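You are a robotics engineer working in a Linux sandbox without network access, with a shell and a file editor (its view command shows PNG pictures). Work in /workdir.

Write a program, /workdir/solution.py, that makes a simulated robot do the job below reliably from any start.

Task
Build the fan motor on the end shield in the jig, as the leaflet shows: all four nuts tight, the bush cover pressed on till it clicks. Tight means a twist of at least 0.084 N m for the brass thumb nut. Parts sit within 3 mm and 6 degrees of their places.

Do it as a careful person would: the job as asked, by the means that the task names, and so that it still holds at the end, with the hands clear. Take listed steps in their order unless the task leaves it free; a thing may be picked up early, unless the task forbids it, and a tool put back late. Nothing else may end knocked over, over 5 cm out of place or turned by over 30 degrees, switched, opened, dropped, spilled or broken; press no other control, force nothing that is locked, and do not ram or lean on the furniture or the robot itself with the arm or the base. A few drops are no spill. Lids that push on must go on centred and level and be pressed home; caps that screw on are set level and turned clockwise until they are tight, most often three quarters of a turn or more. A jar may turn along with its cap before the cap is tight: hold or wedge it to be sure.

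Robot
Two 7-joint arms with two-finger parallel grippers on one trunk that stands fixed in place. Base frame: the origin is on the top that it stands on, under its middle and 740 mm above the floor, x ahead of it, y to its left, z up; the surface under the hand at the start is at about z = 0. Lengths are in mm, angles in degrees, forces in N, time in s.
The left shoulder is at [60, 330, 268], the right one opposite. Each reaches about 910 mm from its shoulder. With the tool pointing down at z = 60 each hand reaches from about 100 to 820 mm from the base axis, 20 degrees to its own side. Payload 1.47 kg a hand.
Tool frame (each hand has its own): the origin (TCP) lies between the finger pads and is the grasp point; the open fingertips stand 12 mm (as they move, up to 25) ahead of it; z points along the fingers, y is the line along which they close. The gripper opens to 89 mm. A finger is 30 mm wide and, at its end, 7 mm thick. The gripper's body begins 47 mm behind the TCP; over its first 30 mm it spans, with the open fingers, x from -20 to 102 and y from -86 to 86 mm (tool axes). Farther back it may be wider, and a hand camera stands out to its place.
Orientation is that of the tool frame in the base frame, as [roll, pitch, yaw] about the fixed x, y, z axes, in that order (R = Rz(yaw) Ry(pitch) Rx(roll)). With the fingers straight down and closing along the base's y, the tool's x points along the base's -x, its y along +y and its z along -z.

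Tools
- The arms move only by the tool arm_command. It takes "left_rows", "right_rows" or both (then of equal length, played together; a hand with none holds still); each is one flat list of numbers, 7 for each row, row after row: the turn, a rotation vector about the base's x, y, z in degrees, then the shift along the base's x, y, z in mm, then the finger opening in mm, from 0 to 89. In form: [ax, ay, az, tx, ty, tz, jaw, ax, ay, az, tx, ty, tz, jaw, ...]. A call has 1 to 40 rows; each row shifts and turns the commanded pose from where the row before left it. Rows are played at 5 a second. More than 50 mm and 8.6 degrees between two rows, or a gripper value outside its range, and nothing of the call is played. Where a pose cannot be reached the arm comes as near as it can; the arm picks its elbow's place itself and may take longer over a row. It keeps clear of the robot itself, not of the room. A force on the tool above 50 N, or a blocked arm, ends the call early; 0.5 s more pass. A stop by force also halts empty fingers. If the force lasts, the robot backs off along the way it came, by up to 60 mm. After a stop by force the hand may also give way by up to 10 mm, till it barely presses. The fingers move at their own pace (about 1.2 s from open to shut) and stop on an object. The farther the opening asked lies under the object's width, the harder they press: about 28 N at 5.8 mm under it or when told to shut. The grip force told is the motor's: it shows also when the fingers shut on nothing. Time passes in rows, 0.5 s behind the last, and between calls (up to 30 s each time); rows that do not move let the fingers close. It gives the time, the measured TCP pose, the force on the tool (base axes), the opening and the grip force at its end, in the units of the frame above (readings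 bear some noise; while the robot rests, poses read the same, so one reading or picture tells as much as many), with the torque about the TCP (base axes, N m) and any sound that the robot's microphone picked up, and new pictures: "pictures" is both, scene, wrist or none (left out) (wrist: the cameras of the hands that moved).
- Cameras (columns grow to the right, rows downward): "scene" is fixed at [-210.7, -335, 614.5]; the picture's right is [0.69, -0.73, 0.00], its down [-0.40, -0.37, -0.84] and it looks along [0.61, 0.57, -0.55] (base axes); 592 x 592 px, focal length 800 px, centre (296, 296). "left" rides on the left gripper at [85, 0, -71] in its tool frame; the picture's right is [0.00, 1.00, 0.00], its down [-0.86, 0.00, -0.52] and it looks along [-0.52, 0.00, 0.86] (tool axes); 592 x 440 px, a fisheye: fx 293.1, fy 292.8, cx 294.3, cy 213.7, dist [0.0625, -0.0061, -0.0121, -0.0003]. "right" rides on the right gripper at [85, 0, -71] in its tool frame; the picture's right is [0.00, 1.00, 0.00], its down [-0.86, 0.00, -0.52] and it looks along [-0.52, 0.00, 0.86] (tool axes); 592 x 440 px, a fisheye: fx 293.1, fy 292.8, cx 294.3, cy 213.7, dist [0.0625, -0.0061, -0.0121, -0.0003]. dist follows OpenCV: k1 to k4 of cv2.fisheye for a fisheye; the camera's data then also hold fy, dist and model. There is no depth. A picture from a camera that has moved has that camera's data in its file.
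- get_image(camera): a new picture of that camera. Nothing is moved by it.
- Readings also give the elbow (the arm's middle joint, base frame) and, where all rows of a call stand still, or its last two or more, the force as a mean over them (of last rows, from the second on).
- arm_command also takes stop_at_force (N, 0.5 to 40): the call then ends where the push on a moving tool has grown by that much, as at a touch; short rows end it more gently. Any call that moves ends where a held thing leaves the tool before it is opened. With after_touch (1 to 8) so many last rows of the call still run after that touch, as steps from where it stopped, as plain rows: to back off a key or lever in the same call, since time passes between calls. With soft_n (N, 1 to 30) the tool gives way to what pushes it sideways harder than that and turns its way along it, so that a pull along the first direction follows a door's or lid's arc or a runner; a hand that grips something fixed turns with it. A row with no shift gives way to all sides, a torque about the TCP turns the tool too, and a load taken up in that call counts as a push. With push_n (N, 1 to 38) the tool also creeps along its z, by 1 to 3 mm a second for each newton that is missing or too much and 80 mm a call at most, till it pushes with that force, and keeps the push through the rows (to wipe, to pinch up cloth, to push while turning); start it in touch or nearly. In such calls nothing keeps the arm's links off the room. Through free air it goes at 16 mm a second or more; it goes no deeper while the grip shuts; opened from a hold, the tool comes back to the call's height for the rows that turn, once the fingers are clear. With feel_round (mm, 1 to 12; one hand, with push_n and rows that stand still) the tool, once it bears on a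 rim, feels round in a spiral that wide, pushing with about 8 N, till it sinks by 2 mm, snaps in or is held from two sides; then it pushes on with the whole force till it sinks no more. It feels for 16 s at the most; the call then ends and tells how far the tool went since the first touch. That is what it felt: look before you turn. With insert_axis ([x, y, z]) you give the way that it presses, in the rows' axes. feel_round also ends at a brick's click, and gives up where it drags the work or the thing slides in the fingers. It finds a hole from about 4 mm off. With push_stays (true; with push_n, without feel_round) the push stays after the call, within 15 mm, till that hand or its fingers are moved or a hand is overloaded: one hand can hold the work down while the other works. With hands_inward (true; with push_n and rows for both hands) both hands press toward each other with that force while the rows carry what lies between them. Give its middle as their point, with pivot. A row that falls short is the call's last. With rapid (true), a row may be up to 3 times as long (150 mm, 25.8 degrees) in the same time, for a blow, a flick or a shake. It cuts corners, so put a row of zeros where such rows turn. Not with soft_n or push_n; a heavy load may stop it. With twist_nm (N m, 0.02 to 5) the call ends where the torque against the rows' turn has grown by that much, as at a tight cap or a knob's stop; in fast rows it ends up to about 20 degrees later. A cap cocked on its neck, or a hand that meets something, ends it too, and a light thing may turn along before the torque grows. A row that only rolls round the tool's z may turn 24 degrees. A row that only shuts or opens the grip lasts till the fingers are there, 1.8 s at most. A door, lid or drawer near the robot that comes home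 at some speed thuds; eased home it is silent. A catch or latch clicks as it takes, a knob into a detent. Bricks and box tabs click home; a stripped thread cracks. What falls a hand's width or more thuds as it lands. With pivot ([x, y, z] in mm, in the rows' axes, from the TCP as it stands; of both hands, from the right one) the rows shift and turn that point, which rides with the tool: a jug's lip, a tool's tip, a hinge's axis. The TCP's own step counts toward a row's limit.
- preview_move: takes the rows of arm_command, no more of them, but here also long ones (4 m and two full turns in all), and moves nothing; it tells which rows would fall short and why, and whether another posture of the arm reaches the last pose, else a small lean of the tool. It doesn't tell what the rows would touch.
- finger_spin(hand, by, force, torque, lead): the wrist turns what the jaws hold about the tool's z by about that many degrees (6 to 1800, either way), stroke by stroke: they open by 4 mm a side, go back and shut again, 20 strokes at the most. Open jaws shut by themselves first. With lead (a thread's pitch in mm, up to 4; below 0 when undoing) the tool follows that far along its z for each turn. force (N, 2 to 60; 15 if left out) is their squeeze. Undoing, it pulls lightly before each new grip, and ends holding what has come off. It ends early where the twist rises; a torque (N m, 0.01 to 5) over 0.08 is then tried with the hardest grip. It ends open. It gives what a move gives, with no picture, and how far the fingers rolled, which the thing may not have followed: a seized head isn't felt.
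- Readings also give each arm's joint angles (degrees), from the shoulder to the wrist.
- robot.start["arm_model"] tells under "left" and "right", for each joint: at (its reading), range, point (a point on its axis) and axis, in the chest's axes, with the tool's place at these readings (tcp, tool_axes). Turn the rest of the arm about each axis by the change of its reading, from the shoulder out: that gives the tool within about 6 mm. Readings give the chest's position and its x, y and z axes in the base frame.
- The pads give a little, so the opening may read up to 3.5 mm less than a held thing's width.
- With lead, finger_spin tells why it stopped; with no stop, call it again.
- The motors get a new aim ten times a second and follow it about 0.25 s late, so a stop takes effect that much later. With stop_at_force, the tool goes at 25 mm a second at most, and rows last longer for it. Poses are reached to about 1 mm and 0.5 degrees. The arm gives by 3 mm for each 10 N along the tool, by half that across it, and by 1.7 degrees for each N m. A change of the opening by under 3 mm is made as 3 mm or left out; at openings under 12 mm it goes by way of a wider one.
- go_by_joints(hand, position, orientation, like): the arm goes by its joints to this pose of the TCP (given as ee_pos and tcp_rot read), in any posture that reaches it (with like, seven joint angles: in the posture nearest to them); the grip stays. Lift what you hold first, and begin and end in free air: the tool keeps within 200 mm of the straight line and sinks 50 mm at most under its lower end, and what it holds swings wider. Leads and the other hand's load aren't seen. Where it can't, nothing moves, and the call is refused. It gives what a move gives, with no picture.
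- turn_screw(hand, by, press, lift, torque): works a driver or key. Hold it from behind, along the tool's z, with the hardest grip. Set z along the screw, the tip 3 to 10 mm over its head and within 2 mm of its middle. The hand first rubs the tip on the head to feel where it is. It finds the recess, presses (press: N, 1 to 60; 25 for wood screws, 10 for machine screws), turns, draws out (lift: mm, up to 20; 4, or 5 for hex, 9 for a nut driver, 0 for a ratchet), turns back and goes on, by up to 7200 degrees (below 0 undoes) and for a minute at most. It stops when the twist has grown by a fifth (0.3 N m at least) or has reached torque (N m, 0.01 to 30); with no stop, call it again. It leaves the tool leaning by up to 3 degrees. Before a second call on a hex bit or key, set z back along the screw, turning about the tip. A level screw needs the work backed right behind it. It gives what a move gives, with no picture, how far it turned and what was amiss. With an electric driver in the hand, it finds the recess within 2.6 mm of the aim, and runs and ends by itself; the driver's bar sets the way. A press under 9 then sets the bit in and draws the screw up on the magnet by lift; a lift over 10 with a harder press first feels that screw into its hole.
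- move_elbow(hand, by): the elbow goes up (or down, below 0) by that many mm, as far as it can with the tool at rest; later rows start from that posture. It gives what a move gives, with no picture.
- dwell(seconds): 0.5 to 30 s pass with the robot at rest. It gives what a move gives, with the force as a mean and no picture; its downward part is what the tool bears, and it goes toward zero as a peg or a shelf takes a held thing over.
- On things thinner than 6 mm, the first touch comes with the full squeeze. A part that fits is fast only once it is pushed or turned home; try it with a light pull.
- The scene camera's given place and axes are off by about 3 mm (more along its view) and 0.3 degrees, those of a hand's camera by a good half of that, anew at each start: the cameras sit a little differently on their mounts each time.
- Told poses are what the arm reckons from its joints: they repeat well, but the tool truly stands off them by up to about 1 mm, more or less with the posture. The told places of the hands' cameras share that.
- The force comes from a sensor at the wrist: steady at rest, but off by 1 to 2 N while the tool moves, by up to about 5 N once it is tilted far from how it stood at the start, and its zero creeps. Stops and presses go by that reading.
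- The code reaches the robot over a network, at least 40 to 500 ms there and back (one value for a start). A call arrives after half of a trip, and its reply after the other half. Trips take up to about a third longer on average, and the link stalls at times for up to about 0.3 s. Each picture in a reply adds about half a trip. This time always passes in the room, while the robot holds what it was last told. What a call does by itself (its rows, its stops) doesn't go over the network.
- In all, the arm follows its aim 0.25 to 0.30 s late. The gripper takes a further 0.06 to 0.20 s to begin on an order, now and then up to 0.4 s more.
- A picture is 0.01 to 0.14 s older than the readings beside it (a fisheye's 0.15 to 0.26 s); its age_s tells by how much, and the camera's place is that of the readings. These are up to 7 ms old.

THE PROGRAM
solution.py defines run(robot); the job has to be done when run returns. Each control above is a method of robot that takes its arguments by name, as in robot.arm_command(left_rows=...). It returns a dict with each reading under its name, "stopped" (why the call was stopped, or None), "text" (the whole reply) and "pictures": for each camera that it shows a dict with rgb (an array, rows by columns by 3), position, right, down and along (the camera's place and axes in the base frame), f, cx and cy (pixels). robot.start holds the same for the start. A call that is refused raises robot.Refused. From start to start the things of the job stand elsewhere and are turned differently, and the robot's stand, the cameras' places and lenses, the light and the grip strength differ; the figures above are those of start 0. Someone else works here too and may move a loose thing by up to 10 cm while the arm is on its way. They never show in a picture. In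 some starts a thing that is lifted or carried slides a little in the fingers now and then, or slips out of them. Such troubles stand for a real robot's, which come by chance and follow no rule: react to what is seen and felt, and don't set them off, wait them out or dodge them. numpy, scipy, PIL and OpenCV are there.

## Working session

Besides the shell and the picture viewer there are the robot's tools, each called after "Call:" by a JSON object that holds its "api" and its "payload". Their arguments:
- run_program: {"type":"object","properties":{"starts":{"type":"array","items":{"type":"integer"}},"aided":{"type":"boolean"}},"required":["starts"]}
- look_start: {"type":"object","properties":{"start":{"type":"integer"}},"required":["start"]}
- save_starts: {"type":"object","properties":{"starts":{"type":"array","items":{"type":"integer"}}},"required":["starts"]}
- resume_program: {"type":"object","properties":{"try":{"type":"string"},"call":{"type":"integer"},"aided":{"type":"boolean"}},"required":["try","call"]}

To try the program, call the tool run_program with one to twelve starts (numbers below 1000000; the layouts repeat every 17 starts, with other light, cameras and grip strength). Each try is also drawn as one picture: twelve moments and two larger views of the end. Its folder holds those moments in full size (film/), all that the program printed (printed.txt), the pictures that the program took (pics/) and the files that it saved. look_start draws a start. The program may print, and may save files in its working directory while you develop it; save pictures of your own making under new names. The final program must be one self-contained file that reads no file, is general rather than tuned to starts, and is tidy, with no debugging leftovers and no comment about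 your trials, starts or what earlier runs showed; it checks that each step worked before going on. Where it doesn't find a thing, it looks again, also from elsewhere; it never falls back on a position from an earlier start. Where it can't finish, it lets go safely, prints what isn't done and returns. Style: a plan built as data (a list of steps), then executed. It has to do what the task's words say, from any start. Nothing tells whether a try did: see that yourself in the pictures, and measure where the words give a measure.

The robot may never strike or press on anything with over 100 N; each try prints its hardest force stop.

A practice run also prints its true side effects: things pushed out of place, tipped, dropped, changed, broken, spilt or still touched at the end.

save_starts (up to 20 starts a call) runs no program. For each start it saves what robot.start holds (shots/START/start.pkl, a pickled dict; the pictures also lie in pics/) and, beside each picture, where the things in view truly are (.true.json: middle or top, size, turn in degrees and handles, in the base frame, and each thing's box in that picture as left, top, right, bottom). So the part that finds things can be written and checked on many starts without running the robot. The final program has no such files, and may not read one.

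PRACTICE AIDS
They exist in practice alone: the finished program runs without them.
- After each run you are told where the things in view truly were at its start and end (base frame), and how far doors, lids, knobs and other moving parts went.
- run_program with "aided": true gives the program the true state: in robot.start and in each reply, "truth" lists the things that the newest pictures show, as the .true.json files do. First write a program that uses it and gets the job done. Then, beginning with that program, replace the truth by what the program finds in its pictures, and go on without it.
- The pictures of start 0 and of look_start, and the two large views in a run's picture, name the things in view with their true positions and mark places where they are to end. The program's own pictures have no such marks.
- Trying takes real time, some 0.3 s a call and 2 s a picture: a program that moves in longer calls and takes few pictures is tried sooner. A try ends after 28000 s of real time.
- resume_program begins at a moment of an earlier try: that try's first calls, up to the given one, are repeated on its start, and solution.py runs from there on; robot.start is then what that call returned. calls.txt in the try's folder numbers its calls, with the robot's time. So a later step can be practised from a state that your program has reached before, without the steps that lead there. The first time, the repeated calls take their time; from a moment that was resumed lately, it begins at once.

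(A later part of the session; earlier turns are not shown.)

```bash
cd /workdir; pgrep -af rnd.py; grep -c . /tmp/r0.txt /tmp/r1.txt; grep '!!' /tmp/r0.txt /tmp/r1.txt | head -30; wc src/*.py; cat src/d_arm.py
```

```text
/tmp/r0.txt:160
/tmp/r1.txt:169
/tmp/r0.txt:1146 [293, 151] takes 23 cpu 104 !! 11 TIMEOUT: [13, -83, 6] jig[-32, -364] {'robot': 25} held=[False, False]
/tmp/r0.txt:1286 [200, 164] takes 26 cpu 16 !! 11 the nut is out of reach: [18, 71, 6] jig[-182, -93] {'robot': 14} held=[False, False]
/tmp/r0.txt:1340 [293, 151] takes 22 cpu 122 !! 11 TIMEOUT: [-23, -99, 6] jig[-46, -400] {'robot': 46} held=[False, False]
/tmp/r0.txt:1370 [200, -36] takes 27 cpu 116 !! 3 TIMEOUT: [-5, 132, 20] jig[-205, 168] {'robot': 43} held=[False, False]
/tmp/r1.txt:1103 [200, 164] takes 23 cpu 12 !! 4 the rotor is out of reach: [361, 141, 15] jig[161, -23] {'leaf': 20} held=[False, False]
/tmp/r1.txt:1115 [200, 14] takes 27 cpu 58 !! 3 TIMEOUT: [-13, 103, 20] jig[-213, 89] {'robot': 20} held=[False, False]
/tmp/r1.txt:1181 [250, -36] takes 23 cpu 112 !! 3 TIMEOUT: [-2, 141, 20] jig[-252, 177] {'robot': 56} held=[False, False]
/tmp/r1.txt:1277 [200, 14] takes 23 cpu 20 !! 11 the nut is out of reach: [18, 68, 6] jig[-182, 54] {'robot': 15} held=[False, False]
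/tmp/r1.txt:1395 [200, -36] takes 24 cpu 123 !! 9 TIMEOUT: [23, 174, 6] jig[-177, 210] {}; [256, -334, 6] jig[56, -298] {'nut4': 56, 'collar6': 28}; [324, -368, 6] jig[124, -332] {'nut3': 56, 'collar6': 40} held=[False, False]
  226  1050  8555 src/a_geometry.py
  129   910  6692 src/b_models.py
  331  2215 18693 src/c_vision.py
  250  1516 12757 src/d_arm.py
  205  1288 11275 src/e_bench.py
  400  2060 19077 src/f_job.py
 1541  9039 77049 total
# ---------------------------------------------------------------- the arms

@dataclass(frozen=True, eq=False)
class Hold:
    """A thing in the fingers."""
    load: Thing             # in tool axes
    width: float
    lean: float             # of the hand, when the thing is as it was found
    useful: bool            # it can be fitted or stood up from this hold, not only shifted

    @property
    def upright_lean(self):
        axis = self.load.pose[:3, 2]
        return bearing((-axis[2], axis[0]))

    def bringing(self, place, facing, lean):
        """The hand's pose with the thing's foot over a place, and its lowest point at that height."""
        turned = hand_pose((0, 0, 0), facing, lean)
        thing = self.load.moved(turned)
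        return frame(np.subtract(place, (*thing.pose[:2, 3], thing.bounds[0][2]))) @ turned


def hold_of(thing, turn, lean, aside, depth, useful, cramped):
    """The hold with the hand turned so far from the thing's long way, and the thing so far from the
    pads' middle line and their end. The pads stay clear of the bench, which may leave the hold shallow."""
    part = thing.part
    bulk = wireframe(part.shape[-1:] if part is ROTOR and thing.upright else part.shape[:1])
    height = part.grip + depth if thing.upright else bulk[:, 2].mean()
    way = thing.pose[:3, 2 if thing.lying else 1]
    hand = hand_pose(apply(thing.pose, (0, 0, height)), bearing(way) + turn, lean)
    width = np.ptp(apply(inv(hand) @ thing.pose, bulk)[:, 1])
    tips = reach_of_tips(width)
    hand = hand @ frame((-aside, 0, depth - tips))
    lift = max(0, 1.8 - apply(hand, [(-15, 0, tips), (15, 0, tips)])[:, 2].min())
    load = thing.moved(inv(raised(hand, lift)))
    most = 8 if thing.lying and not aside else 4 if cramped else 2.5
    return Hold(load, width, lean, useful) if np.ptp(load.points[:, 1]) < 70 and (useful or lift < most) else None


def holds(thing, useful, cramped=False):
    """Ways to take a thing as it rests, the handiest first. In a cramped spot it may be held less deep,
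    and a small one that lies on its side across its corners."""
    turns = (0, 180, 90, 270) if thing.lying else (0, 90) if thing.part.symmetry == 180 else (0,)
    if cramped and thing.lying and thing.part.height < 20:
        turns += (45, 135, 225, 315)
    if not useful:
        leans = sorted(range(-40, 51, 10), key=abs)
        asides = (0, -5, 5, -10.5, 10.5) if cramped else (0, -10.5, 10.5)
        ways = [(turn, lean, aside, 5) for lean in leans for turn in turns
                for aside in sorted(asides, key=lambda aside: abs(aside + 0.4 * lean))]
    elif thing.upright:
        ways = [(turn, 0, 0, 0) for turn in turns]
    else:
        ways = [(0, -20, 0, 8) if thing.part is ROTOR else (0, 0, -11, 8)]
    return [hold for way in ways if (hold := hold_of(thing, *way, useful, cramped))]


class Arm:
    """A stance of an arm is the azimuth and the radius of the TCP from the arm's base, its height,
    the twist of the hand from that azimuth, and the hand's lean. Its pose is the one measured;
    its aim is the one commanded, from which rows count."""

    def __init__(self, robot, name):
        self.robot, self.name = robot, name
        self.side = 1 if name == "left" else -1
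        self.base = np.array([60, 330 * self.side, 0])
        self.mount = CAMERA
        self.home = None
        self.hold = None
        self.jaw = 88
        self.barred = []        # poses that the arm has turned out not to reach
        self.read(robot.start)

    def read(self, reply):
        turn = Rotation.from_euler("xyz", reply[f"{self.name}_tcp_rot"], degrees=True)
        self.pose = self.aim = frame(reply[f"{self.name}_ee_pos"], turn.as_rotvec(degrees=True))
        self.width = reply[f"{self.name}_width"]
        self.squeeze = reply[f"{self.name}_finger_force"]
        self.joints = reply[f"{self.name}_joint angles"]
        self.elbow = reply[f"{self.name}_elbow"]
        self.borne = reply[f"{self.name}_contact_force"][2]
        return reply

    @property
    def load(self):
        return self.hold.load.moved(self.pose)

    @property
    def elbow_aside(self):
        """How far the elbow stands out of the upright plane through the shoulder and the wrist."""
        return abs(np.cross(unit((apply(self.pose, WRIST_POINT) - self.base) * (1, 1, 0)), self.elbow - self.base)[2])

    def pose_at(self, azimuth, radius, height, twist=0, lean=0):
        return hand_pose(self.base + radius * heading(azimuth) + (0, 0, height), azimuth + twist, lean)

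    def stance(self, pose):
        way = pose[:3, 3] - self.base
        twist = wrap(bearing(pose[:3, 1]) + 90 - bearing(way))
        if pose is self.pose:
            twist += 360 * round((self.side * self.joints[6] - twist) / 360)
        return np.array([bearing(way), norm(way[:2]), way[2], twist, bearing((-pose[2, 2], pose[2, 0]))])

    def swing(self, *stances):
        """Poses along the way through these stances."""
        return [self.pose_at(*stance) for start, end in pairwise(stances) for stance in np.linspace(start, end, 12)]

    def stretches_to(self, pose, margin=0):
        to_shoulder = apply(inv(pose), self.base + SHOULDER) - WRIST_POINT
        span = np.hypot(norm(to_shoulder[:2]) - CRANK, to_shoulder[2])
        return apply(pose, WRIST_POINT)[2] > 85 and 104 + 3 * margin < span < 635

    def reaches(self, pose, margin):
        azimuth, _, _, twist, _ = self.stance(pose)
        behind_post = any(x < 50 and y * self.side < 0 for x, y, _ in apply(pose, [(0, 0, 0), WRIST_POINT]))
        from_other_base = apply(pose, [WRIST_POINT, CAMERA[:3, 3]]) - self.base * (1, -1, 1)
        return (abs(azimuth) < 170 and abs(twist) <= 145 - 2 * margin and not behind_post
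                and norm(from_other_base[:, :2], axis=1).min() > min(130 * margin - 195, 210)
                and self.stretches_to(pose, margin) and all(stride(pose, other) > 5 for other in self.barred))

    def posture(self, pose):
        """The joint angles that give a pose with the elbow straight up."""
        tool = pose[:3, [2, 1, 0]] * (1, -1, 1)
        wrist = apply(pose, WRIST_POINT) - self.base - SHOULDER
        ahead = wrist
        for _ in range(10):
            point = wrist - CRANK * unit(ahead - tool[:, 0] * (ahead @ tool[:, 0]))
            azimuth, slope, span = bearing(point), bearing((norm(point[:2]), point[2])), norm(point)
            upper = slope + corner(UPPER_ARM, span, FOREARM) + 10.2
            lower = slope - corner(FOREARM, span, UPPER_ARM) - 12.7
            forearm = Rotation.from_euler("ZY", (azimuth, -lower), degrees=True).as_matrix()
            ahead = forearm[:, 0]
        roll, bend, spin = Rotation.from_matrix(forearm.T @ tool).as_euler("XYX", degrees=True)
        return [-self.side * azimuth, 90 - upper, 0, upper - lower, -self.side * roll, bend, -self.side * spin]

    def elbow_at(self, pose):
        """About where the elbow stands when it is straight up."""
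        wrist = apply(pose, WRIST_POINT) - self.base - SHOULDER
        span = norm(wrist[:2]) - CRANK, wrist[2]
        ahead, up, _ = UPPER_ARM * heading(bearing(span) + corner(UPPER_ARM, norm(span), FOREARM))
        return self.base + SHOULDER + ahead * heading(bearing(wrist)) + (0, 0, up)

    def rows(self, poses, opening):
        """The argument that takes this arm through the poses."""
        rows = [[*Rotation.from_matrix(end[:3, :3] @ start[:3, :3].T).as_rotvec(degrees=True),
                 *(end - start)[:3, 3], opening] for start, end in pairwise([self.aim, *poses])]
        return {f"{self.name}_rows": np.round(rows, 3).ravel().tolist()}

    def previews(self, poses, opening):
        """Whether the robot says that it can go through these poses."""
        picks = np.linspace(0, len(poses) - 1, min(len(poses), 40)).round().astype(int)
        reply = self.robot.preview_move(**self.rows([poses[pick] for pick in picks], opening))
        return "fall short" not in reply["text"]

    def check(self, reply):
        """Reads a move's reply, and finds out whether the held thing has slipped: out of the fingers,
        or so far down that they have caught a narrower piece of it."""
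        self.read(reply)
        if self.hold and (self.width < self.hold.width - 5 or self.squeeze < 0.3):
            load, caught = self.hold.load, self.width > 10 and self.squeeze > 10
            self.hold = replace(self.hold, load=load.moved(frame((0, 0, 15))), width=self.width) if caught else None
            raise Trouble(f"the {load.part.name} has slipped")
        return reply

    def play(self, poses, **options):
        reply = self.check(self.robot.arm_command(**self.rows(poses, self.jaw), **options))
        if not reply["stopped"] and "push_n" not in options and stride(self.pose, poses[-1]) < 2.5:
            self.aim = poses[-1]
        return reply

    def rest(self, rows, **options):
        return self.play([self.aim] * rows, **options)

    def follow(self, poses, step=40, touch=None):
        """Goes along the poses. Tells whether it came to their end without a touch of that force."""
        options = {"stop_at_force": touch} if touch else {}
        for _ in range(5):
            poses = glide([self.aim, *poses], step)[1:]
            stopped = self.play(poses[:40], **options)["stopped"]
            if stopped and "left the tool" not in stopped:
                if touch:
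                    return False
                raise Trouble(f"the {self.name} arm was stopped: {stopped}")
            if not stopped and len(poses) <= 40 and stride(self.pose, poses[-1]) < 5:
                return True
            poses = poses[np.argmin([stride(self.pose, pose) for pose in poses[:40]]):]
        self.barred.append(poses[-1])
        raise Trouble(f"the {self.name} arm does not get there")

    def rise(self, height, step=15):
        self.follow([raised(self.aim, height)], step)

    def grip(self, opening):
        self.jaw = min(opening, 88)
        self.rest(1)

    def close(self, opening):
        """Shuts the fingers on a thing, and waits until they are at rest."""
        self.grip(opening)
        for _ in range(5):
            before = self.width
            self.rest(3)
            if abs(self.width - before) < 0.7:
                return

    def let_go(self, slack):
        thing, width, self.hold = self.load, self.hold.width, None
        self.grip(width + slack)
        return thing

    def raise_elbow(self):
        self.check(self.robot.move_elbow(hand=self.name, by=200))

    def go_by_joints(self, pose):
        orientation = Rotation.from_matrix(pose[:3, :3]).as_euler("xyz", degrees=True)
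        reply = self.check(self.robot.go_by_joints(hand=self.name, position=pose[:3, 3].tolist(),
                                                   orientation=orientation.tolist(), like=self.posture(pose)))
        if stride(self.pose, pose) > 15:
            raise Trouble(f"the {self.name} arm was stopped: {reply['stopped']}")
        if stride(self.pose, pose) < 2.5:
            self.aim = pose

    def sweep(self, stances):
        """Goes through the stances. Where the hand turns, it goes by the joints, so that the elbow stays up,
        in hops short enough to keep to the way."""
        for start, end in pairwise(stances):
            azimuth, radius, height, twist, lean = abs(end - start)
            if azimuth + twist + lean > 12:
                leaning = max(abs(start[4]), abs(end[4]))
                hops = max(azimuth / 60, np.hypot(radius, height) / 130, twist * leaning / 1700, lean / 20)
                for stance in np.linspace(start, end, int(hops) + 2)[1:]:
                    self.go_by_joints(self.pose_at(*stance))
            elif stride(self.pose, self.pose_at(*end)) > 2:
                self.follow([self.pose_at(*end)])

    def shoot(self):
        return self.rest(2, pictures="wrist")["pictures"][self.name], self.pose, self.width

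    def look(self):
        return View(*self.shoot(), self.mount)

    def calibrate(self, shots, jig):
        """Finds how the camera sits on its mount: what that is off by shifts the jig another way in each shot."""
        for spread in (4, 3, 1.5):
            effects, shifts = [0.05 * np.eye(5)], [np.zeros(5)]
            for view in (View(*shot, self.mount) for shot in shots):
                seen, share = view.fit(jig, (spread, spread, spread, 0, 0, 1), [view.hand])
                effects.append(share ** 2 * np.c_[view.tool[:3, :3], np.eye(3, 2)])
                shifts.append(share ** 2 * (seen.pose - jig.pose)[:3, 3])
            error = np.linalg.lstsq(np.vstack(effects), np.concatenate(shifts), rcond=None)[0]
            self.mount, jig = frame(-error[:3]) @ self.mount, jig.moved(frame((*error[3:], 0)))
```

```bash
cd /workdir; cat src/e_bench.py
```

```text
# ---------------------------------------------------------------- the bench, and ways to move about on it

WRIST = (Round(60, -60, 200),)
ELBOW = 105                 # the room that an elbow needs round it
OPENING = 12                # how much wider than a thing the fingers come down on it


@dataclass(frozen=True, eq=False)
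class Move:
    """An arm takes a thing at one pose and lets it go at another."""
    arm: Arm
    hold: Hold
    grasp: np.ndarray
    release: np.ndarray


def exists(options):
    return any(True for _ in options)


def above(grasp, hold):
    """The grasp, drawn back until the fingers are well clear of the thing."""
    return grasp @ frame((0, 0, hold.load.bounds[0][2] - 55))


class Bench:
    """Keeps track of what stands where."""

    def __init__(self, arms, jig, leaflet, parts):
        self.arms = arms
        places = ((ROBOT, np.eye(4)), (RACK + WALLS + BEYOND_BENCH, jig), (LEAFLET, leaflet))
        self.room = [Body((solid,), pose) for shape, pose in places for solid in shape]
        self.walls = Body(WALLS, jig)
        self.motor = Body(JIG + REAR_SHIELD, jig)
        self.rings = [Thing(part.shape, jig @ frame(place), part) for part, place in RINGS_ON_POSTS]
        self.loose = list(self.rings)
        self.unfitted = list(parts)

    def of_kind(self, part):
        return [thing for thing in self.loose if thing.part is part]

    def missing(self):
        parts = list(self.unfitted)
        for thing in self.loose:
            if thing.part in parts:
                parts.remove(thing.part)
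        return parts

    def notice(self, views):
        """Forgets the things that these pictures show to be gone, and adds the missing ones that they show."""
        searches = [Search(view, [*self.room, self.motor, *self.rings]) for view in views]
        self.loose = [thing for thing in self.loose if not any(search.misses(thing) for search in searches)]
        self.loose += identify(searches, self.missing(), self.loose)

    def inspect(self, view, thing):
        """Where exactly a thing is, by a picture from close by; None if it is not there."""
        self.loose.remove(thing)
        if not thing.on_post:
            self.notice([view])
        near = [new for new in self.of_kind(thing.part) if norm((new.middle - thing.middle)[:2]) < 20]
        roughly, score = examine(view, near[0] if near else thing, thing)
        if score < (0.5 if thing.on_post else 0.3):
            return None
        seen, _ = examine(view, roughly, thing)
        if seen.lying:
            seen = max(seen.twins(), key=lambda twin: twin.pose[:3, 2] @ thing.pose[:3, 2])
        seen = replace(seen, ends_known=thing.ends_known and seen.pose[:3, 2] @ thing.pose[:3, 2] > 0.8)
        self.loose = [other for other in self.loose if other not in near[:1]] + [seen]
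        return seen

    def build(self, step):
        shape = self.motor.shape + tuple(solid.shifted(*step.seat) for solid in step.part.shape)
        self.motor = Body(shape, self.motor.pose)
        self.unfitted.remove(step.part)

    def is_clear(self, movers, margin, but=None):
        bodies = [body for body in (self.motor, *self.loose, *self.room) if body is not but]
        return all(mover.clears(body, margin) for mover in movers for body in bodies)

    def admits(self, arm, pose, opening, margin, but=None):
        """Whether an arm may have its hand at that pose."""
        movers = [Body(hand_shape(round(opening)), pose)]
        wrist = apply(pose, WRIST_POINT)
        if wrist[2] < 200:
            movers.append(Body(WRIST, frame(wrist)))
        return (movers[0].bounds[0][2] > 1 and self.walls.distance(arm.elbow_at(pose)) > ELBOW
                and self.is_clear(movers, margin, but))

    def routes(self, arm, origin, goal, opening, hold, but=None):
        """Clear ways between two poses as lists of stances: up, across and down, the lowest first. They keep
        further off things away from their ends."""
        start, end = arm.stance(origin), arm.stance(goal)

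        def passable(pose):
            margin = min(12, 1.5 + 0.2 * min(apart(pose, other) + 2 * turn_between(pose, other)
                                             for other in (origin, goal)))
            loads = [hold.load.moved(pose)] if hold else []
            return (arm.stretches_to(pose) and self.admits(arm, pose, opening, margin, but)
                    and self.is_clear(loads, margin, but) and all(load.bounds[0][2] > margin for load in loads))

        def climb(stance, height, detour, low):
            azimuth, radius, z, twist, lean = stance
            bend = (azimuth, detour, z, twist, lean) if low else (azimuth, radius, max(z, height), twist, lean)
            top = (azimuth, detour or radius, max(z, height), twist, min(lean, 0) if detour is None else 0)
            return [stance, np.array(bend), np.array(top)]

        def routes_by(*manner):
            for height in range(max(60, int(min(start[2], end[2]))), 370, 25):
                stances = climb(start, height, *manner) + climb(end, height, *manner)[::-1]
                if all(arm.stretches_to(pose, 14) for pose in arm.swing(*stances[2:4])) and all(
                        passable(pose) for pose in glide(arm.swing(*stances), 15) if stride(pose, origin) > 20):
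                    yield stances

        for detour, low in ((None, False), (0, False), (250, False), (400, False), (400, True), (300, True)):
            yield from islice(routes_by(detour, low), 0, 5, 4)

    def grasps(self, arm, thing, hold, margin):
        """The clear poses in which an arm gets this hold of a thing, the least twisted first."""
        poses = [twin.pose @ inv(hold.load.pose) for twin in thing.twins()]
        for grasp in sorted(poses, key=lambda pose: abs(arm.stance(pose)[3])):
            way = glide([grasp, above(grasp, hold), raised(above(grasp, hold), 75)], 20)
            if arm.reaches(above(grasp, hold), margin) and all(
                    arm.reaches(pose, margin) and self.admits(arm, pose, hold.width + OPENING, margin, thing)
                    for pose in way):
                yield grasp

    def lookout(self, release, hold):
        """The pose over the motor from which the camera sees both the held thing and its seat."""
        rise = self.motor.bounds[1][2] + 20 - hold.load.moved(release).bounds[0][2]
        return raised(release, rise) @ frame((-hold.width / 2 - 10, 0, 0))

    def seatings(self, arm, hold, step, margin):
        """The clear poses in which an arm has the held part in its seat."""
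        jig = self.motor.pose
        poses = [hold.bringing(apply(jig, step.seat), bearing(jig[:3, 0]) + facing, 0)
                 for facing in range(0, 360, 90)]
        for release in sorted(poses, key=lambda pose: abs(arm.stance(pose)[3])):
            if abs(wrap(bearing((inv(jig) @ release @ hold.load.pose)[:3, 0]), step.part.symmetry or 1)) > 10:
                continue
            way = (release, raised(release, 50), self.lookout(release, hold))
            hand = Body(hand_shape(round(hold.width + step.slack)), raised(release, step.drop + 2))
            if hand.clears(self.motor, 0.5) and all(
                    arm.reaches(pose, margin) and self.admits(arm, pose, hold.width + OPENING, margin, self.motor)
                    for pose in way):
                yield release

    def fitters(self, step, margin):
        """The arms and holds that get a standing part into its seat."""
        ways = product(self.arms, holds(step.part.resting()[0][0], True))
        return [(arm, hold) for arm, hold in ways if exists(self.seatings(arm, hold, step, margin))]

    def settings(self, arm, hold, thing):
        """The clear poses in which an arm sets the held thing down, tipped up if the hold allows."""
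        tips = hold.useful and not thing.upright
        lean = hold.lean if not tips else hold.upright_lean if thing.part is ROTOR else 68
        twists = (60, -60, 90, -90) if tips else (0, 45, -45, 90, -90, 120, -120)
        spots = product(range(-90, 91, 8), range(400 if tips else 280, 530, 40))
        for azimuth, radius in sorted(spots, key=lambda spot: apart(arm.pose_at(*spot, 0), thing.pose)):
            spot = arm.pose_at(azimuth, radius, 0)[:3, 3]
            patch = Body((Round(hold.width / 2, 0, 150),), frame(spot))
            if not (self.is_clear([patch], 30, thing) and all(patch.clears(body, 60) for body in self.room)):
                continue
            for twist in twists:
                release = hold.bringing(spot, azimuth + twist, lean)
                release = raised(release, max(0, 1.5 - Body(hand_shape(18), release).bounds[0][2]))
                if self.is_clear([hold.load.moved(release).settled()], 20, thing) and all(
                        arm.reaches(pose, 10) and self.admits(arm, pose, hold.width + OPENING, 10, thing)
                        for pose in (release, raised(release, 30))):
                    yield release

    def is_handy(self, thing, fitters):
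        """Whether an arm can take a thing a stage further from there."""
        ways = fitters if thing.upright else product(self.arms, holds(thing, True))
        return any(exists(self.grasps(arm, thing, hold, 10)) for arm, hold in ways)

    def connects(self, thing, move):
        """Whether the arm has a clear way to a thing, and on from there with it."""
        arm, hold = move.arm, move.hold
        clear = above(move.grasp, hold)
        goal = self.lookout(move.release, hold) if hold.useful and thing.upright else raised(move.release, 30)
        return (exists(self.routes(arm, arm.pose, clear, hold.width + OPENING, None))
                and exists(self.routes(arm, clear, goal, hold.width, hold, thing)))

    def moves(self, arms, things, step):
        """The ways to get one of these things a stage nearer to its seat, the best first. Of like things,
        the one nearest to the motor is taken first, before the motor grows in its way."""
        roomy = self.fitters(step, 3)
        fitters = roomy or self.fitters(step, 2)
        if not fitters:
            raise Trouble(f"the seat of the {step.part.name} is out of reach")
        things = sorted(things, key=lambda thing: (not thing.upright, apart(thing.pose, self.motor.pose)))
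        for thing, (useful, margin) in product(things, (*product((True, False), (10, 3)), (True, 2), (False, 2))):
            ends = (thing.pose, self.motor.pose)
            handiest = sorted(arms, key=lambda arm: sum(abs(arm.stance(pose)[1] - 400) for pose in ends))
            for hold, arm in product(holds(thing, useful, cramped=margin < 3), handiest):
                for grasp in islice(self.grasps(arm, thing, hold, margin), 2):
                    if useful and thing.upright:
                        releases = self.seatings(arm, hold, step, margin if roomy else 2)
                    else:
                        releases = (release for release in self.settings(arm, hold, thing)
                                    if self.is_handy(hold.load.moved(release).settled(), fitters))
                    for release in islice(releases, 4):
                        yield thing, Move(arm, hold, grasp, release)
                        if not arm.reaches(grasp, margin):
                            break
```

```bash
cd /workdir; cat src/f_job.py
```

```text
# ---------------------------------------------------------------- the job

GIVE = 0.25                 # how far the arm gives along the tool, in mm for each newton


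class Job:
    def __init__(self, robot):
        self.arms = self.left, self.right = Arm(robot, "left"), Arm(robot, "right")
        self.troubles = (Trouble, robot.Refused)
        self.bench = None
        self.last_seen = frame((300, 0, 0))
        self.vain_searches = 0

    # ------------------------------------------------------------ looking round

    def survey(self, parts):
        """Finds the jig, the leaflet and the parts."""
        shots = {arm: [] for arm in self.arms}
        self.bench = Bench(self.arms, *self.find_furniture(shots), parts)
        for arm in self.arms:
            homes = [arm.pose_at(azimuth * arm.side, 260, 340) for azimuth in range(60, -46, -15)]
            arm.home = next((pose for pose in homes if self.bench.admits(arm, pose, 88, 40)), arm.pose)
            self.park(arm)
        for arm in self.arms:
            outward = [(azimuth * arm.side, radius, 300, 0, 15)
                       for radius, azimuth in product((330, 260), range(35, -16, -10))]
            shots[arm] += self.shoot(arm, outward, 40)
            azimuth, distance = arm.stance(self.bench.motor.pose)[:2]
            radii = sorted(range(280, 581, 20), key=lambda radius: abs(radius - distance))
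            of_jig = [shot for twist in (-90, 0, 90)
                      for shot in self.shoot(arm, [(azimuth, radius, 175, twist) for radius in radii], 15)]
            arm.calibrate(of_jig, self.bench.motor)
            shots[arm] += of_jig
        views = [View(*shot, arm.mount) for arm in self.arms for shot in shots[arm]]
        nearest = min(views, key=lambda view: norm(view.tool[:3, 3] - self.bench.motor.middle))
        self.bench.motor = nearest.fit(self.bench.motor, (3, 3, 0, 0, 0, 1), [nearest.hand])[0]
        self.bench.notice(views)

    def find_furniture(self, shots):
        """The poses of the jig and the leaflet, as seen from high above. An arm stretches as it turns
        inward, which keeps its elbow off the walls."""
        for arm in (self.right, self.left):
            arm.rise(max(5, 345 - arm.pose[2, 3]), 40)
            arm.go_by_joints(arm.pose_at(-15 * arm.side, 270, 340))
        for azimuths in ((60, 15), (75, 40, 0)):
            for arm, azimuth in product(self.arms, azimuths):
                with suppress(*self.troubles):
                    arm.go_by_joints(arm.pose_at(-azimuth * arm.side, 310 + 1.5 * azimuth, 300, 0, 15))
                shots[arm].append(arm.shoot())
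            views = [View(*shot, arm.mount) for arm in self.arms for shot in shots[arm]]
            jig = find_jig(views)
            leaflet = None if jig is None else find_leaflet(views, jig)
            if leaflet is not None:
                return jig, leaflet
        raise Trouble("the jig and the leaflet are not in sight")

    def shoot(self, arm, stances, margin):
        """A shot from the first of these stances that leaves the open hand that much room, as a list."""
        for pose in (arm.pose_at(*stance) for stance in stances):
            if arm.reaches(pose, 3) and self.bench.admits(arm, pose, 88, margin) and self.can_go(arm, 88, pose):
                with suppress(*self.troubles):
                    self.travel(arm, pose, 88)
                    return [arm.shoot()]
        return []

    def find(self, part):
        """The loose things of that kind. Where none is known, looks round the bench and at the rack's posts."""
        bench = self.bench
        outlooks = [(arm, (azimuth, 330, 280, twist, 10)) for twist in (0, 70, -70)
                    for arm in self.arms for azimuth in range(-90 + twist // 5, 91, 36)]
        outlooks.sort(key=lambda outlook: apart(outlook[0].pose_at(*outlook[1]), self.last_seen))
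        for arm, stance in outlooks:
            if bench.of_kind(part):
                break
            for shot in self.shoot(arm, [stance], 30):
                bench.notice([View(*shot, arm.mount)])
        if not bench.of_kind(part):
            self.vain_searches += 1
            bench.loose += [ring for ring in bench.rings if ring.part is part]
        if self.vain_searches > 2:
            raise Impasse(f"the {part.name} is not to be seen")
        return bench.of_kind(part) or self.find(part)

    # ------------------------------------------------------------ getting about

    def go(self, arm, goal):
        if arm.elbow_aside > 50:
            arm.raise_elbow()
        with suppress(arm.robot.Refused):
            for route in self.bench.routes(arm, arm.pose, goal, arm.width, arm.hold):
                if arm.previews(arm.swing(*route), arm.jaw):
                    return arm.sweep(route)
        arm.barred.append(goal)
        raise Trouble(f"the {arm.name} arm has no clear way")

    def park(self, arm):
        if stride(arm.pose, arm.home) > 10:
            self.go(arm, arm.home)

    def make_way(self, arm):
        for other in self.arms:
            if other is not arm:
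                self.park(other)

    def can_go(self, arm, opening, *goals):
        """Asks the robot whether an arm gets through these poses; if not, the last one is barred."""
        self.make_way(arm)
        if arm.previews(arm.swing(*map(arm.stance, (arm.pose, *goals))), min(opening, 88)):
            return True
        arm.barred.append(goals[-1])
        return False

    def travel(self, arm, goal, opening=None):
        self.make_way(arm)
        if opening and abs(opening - arm.jaw) > 1:
            arm.grip(opening)
        self.go(arm, goal)

    # ------------------------------------------------------------ taking and setting down

    def choose(self, arms, things, step):
        for thing, move in islice(self.bench.moves(arms, things, step), 200):
            clear = above(move.grasp, move.hold)
            ways = ((raised(clear, 75), clear, move.grasp), (raised(move.release, 75), move.release))
            opening = move.hold.width + OPENING
            if self.bench.connects(thing, move) and all(self.can_go(move.arm, opening, *way) for way in ways):
                return thing, move
        raise Trouble(f"the {step.part.name} is out of reach")

    def approach(self, step):
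        """Goes over a part of the kind needed, until a picture from there shows exactly where it is."""
        thing = None
        for _ in range(6):
            seen_before = thing is not None
            if not seen_before:
                thing, move = self.choose(self.arms, self.find(step.part), step)
            self.last_seen = thing.pose
            self.travel(move.arm, above(move.grasp, move.hold), move.hold.width + OPENING)
            thing = self.bench.inspect(move.arm.look(), thing)
            if thing is not None:
                thing, move = self.choose([move.arm], [thing], step)
                if seen_before or stride(move.arm.pose, above(move.grasp, move.hold)) < 60:
                    return thing, move
        raise Trouble(f"the {step.part.name} is not clearly seen")

    def fetch(self, step):
        """Gets a part upright into a hand that reaches its seat, shifting it or standing it up first if need be."""
        for _ in range(8):
            thing, move = self.approach(step)
            if not self.take(thing, move):
                continue
            if move.hold.useful and thing.upright:
                return move
            self.set_down(move.arm, move.release)
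        raise Trouble(f"the {step.part.name} does not come to stand")

    def take(self, thing, move):
        """Picks a thing up. A nut that turns out to be the other way round is left for another grasp."""
        arm, hold = move.arm, move.hold
        clear = above(move.grasp, hold)
        self.travel(arm, clear, hold.width + OPENING)
        try:
            if not arm.follow([move.grasp], 4, touch=5):
                raise Trouble(f"the fingers met something at the {thing.part.name}")
            if thing.part is NUT and hold.useful and not thing.ends_known:
                nut = replace(hold.load.moved(move.grasp), ends_known=True)
                if hollowness(arm.look(), nut) > 0.3:
                    self.bench.loose[self.bench.loose.index(thing)] = nut.flipped()
                    return False
            if thing.bounds[1][2] < 8:
                arm.follow([raised(move.grasp, -4)], 0.7, touch=3)
            arm.close(hold.width - 2.2 if thing.part is FELT else 0)
            self.bench.loose.remove(thing)
            least = hold.width - 4.5 if hold.useful else 0.55 * hold.width
            if not least < arm.width < hold.width + 2.5 or arm.squeeze < 0.3:
                arm.grip(hold.width + OPENING)
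                raise Trouble(f"the fingers did not close on the {thing.part.name}")
            load = hold.load.moved(frame((inv(arm.pose) @ move.grasp)[:3, 3] * (1, 0, 1)))
            arm.hold = replace(hold, load=load, width=min(hold.width, arm.width + 2))
            return True
        finally:
            arm.follow([clear], 8)

    def check_load(self, arm):
        """Looks whether the held thing has slid down in the fingers, and returns the picture."""
        view = arm.look()
        seen, _ = view.fit(arm.load, (0.3, 0.3, 3, 0, 0, 0), [view.hand], arm.pose)
        slide = (seen.middle - arm.load.middle) @ arm.pose[:3, 2]
        if slide > 1.5:
            arm.hold = replace(arm.hold, load=arm.hold.load.moved(frame((0, 0, slide))))
        return view

    def set_down(self, arm, release):
        self.travel(arm, raised(release, 30))
        if arm.follow([raised(release, 8)], 5, touch=4):
            arm.follow([raised(release, -3)], 0.7, touch=2)
        self.bench.loose.append(arm.let_go(OPENING).settled())
        self.last_seen = release
        arm.rise(45, 8)

    # ------------------------------------------------------------ fitting

    def fit(self, step):
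        """Fetches a part and fits it. Where it does not go in, it is tried again from another side."""
        move = self.fetch(step)
        arm = move.arm
        for release in [move.release, *self.bench.seatings(arm, arm.hold, step, 3)][:3]:
            if self.insert(arm, release, step):
                step.finish(self, arm, step)
                self.bench.build(step)
                return self.withdraw(arm)
            self.withdraw(arm)
        raise Trouble(f"the {step.part.name} does not go down into its seat")

    def withdraw(self, arm):
        """Rises until the fingers and what they hold are over the motor's top."""
        lowest = min(arm.pose[2, 3] - 25, arm.load.bounds[0][2] if arm.hold else np.inf)
        if lowest < self.bench.motor.bounds[1][2] + 15:
            arm.rise(self.bench.motor.bounds[1][2] + 20 - lowest, 8)

    def height(self, arm, step):
        """How far the held part's foot is over its seat."""
        return arm.load.pose[2, 3] - apply(self.bench.motor.pose, step.seat)[2]

    def seated(self, arm, near, step):
        """The hand's pose with the held part in its seat, square with the jig and turned about as that pose."""
        jig = self.bench.motor.pose
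        facing = bearing(near[:3, 1]) + 90
        facing -= wrap(facing - bearing(jig[:3, 0]), 90)
        return arm.hold.bringing(apply(jig, step.seat), facing, arm.hold.upright_lean)

    def way_in(self, arm, release, step):
        """Looks at the motor from close by, and returns the hand's way down from where the held part first
        meets it. A part that goes over the shaft meets the shaft where that leans."""
        bench = self.bench
        self.travel(arm, bench.lookout(release, arm.hold))
        view = self.check_load(arm)
        blockers = [view.hand, arm.load]
        bench.motor, share = view.fit(bench.motor, (1.2, 1.2, 0, 0, 0, 0.5), blockers)
        if share < 0.3:
            raise Trouble("the motor is not clearly seen")
        seated = self.seated(arm, release, step)
        entry, bottom = raised(seated, step.mouth - step.seat[2]), raised(seated, step.drop or -3)
        if not step.sway:
            return entry, bottom
        aside = find_tip(view, bench.motor.pose, step.sway, blockers)
        return aside @ entry, aside @ raised(entry, -4), raised(entry, -11), bottom

    def insert(self, arm, release, step):
        """Lowers the held part, feeling round where it is held up. Tells whether it has come to its seat."""
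        entry, *way, bottom = self.way_in(arm, release, step)
        arm.follow([raised(entry, arm.pose[2, 3] - entry[2, 3])])
        if not arm.follow([raised(entry, 4)], 5, touch=4):
            return False
        for reach in (2.5, 3.5, 4, None):
            if arm.follow([*way, bottom], 1.5, touch=4) or self.height(arm, step) < step.rest + 1.2 or not reach:
                break
            arm.rest(3, push_n=step.force, feel_round=reach)
            if self.height(arm, step) < step.rest + 1.2:
                break
            way = [pose for pose in way if pose[2, 3] < arm.pose[2, 3] - 3][-1:]
            if not way:
                bottom = raised(arm.pose, bottom[2, 3] - arm.pose[2, 3])
        return (self.height(arm, step) < max(step.rest, step.drop) + 2.5
                and apart(arm.pose, self.seated(arm, release, step)) < 7)

    def release(self, arm, step):
        arm.let_go(step.slack)

    def touch_top(self, arm, step, opening):
        """Lets the part go and sets the fingertips on its top. Returns the hand's height for when it is home."""
        arm.rise(GIVE * max(arm.borne, 0), 2)
        arm.let_go(step.slack)
        home = apply(self.bench.motor.pose, step.seat)[2] + step.part.height + reach_of_tips(opening)
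        arm.rise(home + 9 - arm.pose[2, 3], 8)
        arm.grip(opening)
        arm.follow([raised(arm.pose, -11)], 1, touch=4)
        return home

    def pat_down(self, arm, step):
        home = self.touch_top(arm, step, 19)
        if arm.pose[2, 3] > home + 2.5:
            arm.rest(6, push_n=10)
        if arm.pose[2, 3] > home + 2.5:
            raise Impasse(f"the {step.part.name} does not lie flat")

    def press_home(self, arm, step):
        home = self.touch_top(arm, step, 12)
        for force in (25, 38, 38):
            arm.rest(6, push_n=force)
            if arm.pose[2, 3] < home + 1.5:
                return
        raise Impasse(f"the {step.part.name} does not go home")

    def snap_on(self, arm, step):
        self.touch_top(arm, step, 16)
        for force in (15, 25, 32, 38, 38):
            if "snap" in str(arm.rest(6, push_n=force).get("heard")):
                return
        raise Impasse(f"the {step.part.name} does not click")

    def screw_tight(self, arm, step):
        """Spins a nut down. Where the spinning leaves the arm askew, the hand rises off the nut and comes anew."""
        seated = self.seated(arm, arm.pose, step)
        arm.hold = None
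        for _ in range(8):
            stopped = arm.read(arm.robot.finger_spin(hand=arm.name, by=1800, lead=0.7, torque=0.12))["stopped"]
            arm.jaw = arm.width
            if stopped and "torque asked for" in stopped:
                return
            if arm.width < 10:
                raise Trouble(f"the {step.part.name} is not on its stud")
            if stopped or arm.elbow_aside > 60:
                grasp = raised(seated, max(arm.pose[2, 3] - seated[2, 3], 0))
                arm.grip(20)
                self.withdraw(arm)
                self.go(arm, raised(grasp, 55))
                arm.follow([grasp], 4, touch=4)
        raise Impasse(f"the {step.part.name} does not get tight")

    # ------------------------------------------------------------ when something goes wrong

    def recover(self):
        """Gets the hands clear, and sets down what they still hold."""
        for arm in self.arms:
            if stride(arm.pose, arm.home) > 10 and apart(arm.pose, self.bench.motor.pose) < 70:
                self.withdraw(arm)
            if arm.hold:
                arm.hold = replace(arm.hold, useful=False)
                for release in islice(self.bench.settings(arm, arm.hold, arm.load), 30):
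                    if self.can_go(arm, arm.hold.width + OPENING, raised(release, 60), release):
                        self.set_down(arm, release)
                        break
                else:
                    raise Trouble(f"there is no room to set down the {arm.hold.load.part.name}")

    def carry_out(self, step):
        """Fits a part, with fresh tries where something goes wrong."""
        self.vain_searches = 0
        for arm in self.arms:
            arm.barred = []
        for tries_left in reversed(range(8)):
            try:
                self.recover()
                return self.fit(step)
            except self.troubles as trouble:
                if not tries_left:
                    raise
                print(f"Trying again: {trouble}.")

    def leave(self):
        """Sets down what is still held, and parks the arms as far as they can be."""
        with suppress(*self.troubles):
            self.recover()
        for arm in self.arms:
            with suppress(*self.troubles):
                self.park(arm)


@dataclass(frozen=True)
class Step:
    part: Part
    seat: tuple             # where its foot ends, in the jig's axes
    mouth: float            # the height of its foot when it first meets the motor
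    finish: object          # what is done once it is lowered
    sway: float = 0         # how far aside the shaft's tip may lean, if it goes over the shaft
    rest: float = 0         # how far over its seat it comes to rest by itself
    drop: float = 0         # how far over its seat it is let go, where the fingers have no room
    force: float = 8        # with which it is pushed in
    slack: float = 6        # how far the fingers open


PLAN = [
    Step(CAPACITOR, (46, 0, 24), 34.5, Job.release),
    Step(BUSH, (0, 0, 25), 29, Job.press_home, force=20),
    Step(FELT, (0, 0, 29), 38, Job.pat_down),
    Step(STATOR, (0, 0, 32), 87, Job.release),
    Step(ROTOR, (0, 0, 26.5), 73, Job.release, slack=10),
    Step(SPACER, (0, 0, 65), 126.5, Job.release, sway=3.7, drop=6),
    Step(WASHER, (0, 0, 77), 126.5, Job.release, sway=3.7),
    Step(FRONT_SHIELD, (0, 0, 64), 109.5, Job.release, sway=3.7),
    *(Step(NUT, (*STUDS[stud], 84), 95, Job.screw_tight, rest=4.5) for stud in (0, 2, 1, 3)),
    Step(BUSH, (0, 0, 85), 126.5, Job.press_home, sway=3.7, force=20),
    Step(FELT, (0, 0, 89), 98, Job.pat_down),
    Step(COVER, (0, 0, 84), 110, Job.snap_on, sway=1, rest=4),
    Step(COLLAR, (0, 0, 101), 126.5, Job.release, sway=1),
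]


def run(robot):
    job, steps = Job(robot), list(PLAN)
    try:
        job.survey([step.part for step in steps])
        while steps:
            job.carry_out(steps[0])
            del steps[0]
    except (Impasse, *job.troubles) as trouble:
        print(f"Stopped: {trouble}. Not fitted: {', '.join(step.part.name for step in steps)}.")
    if all(arm.home is not None for arm in job.arms):
        job.leave()
```

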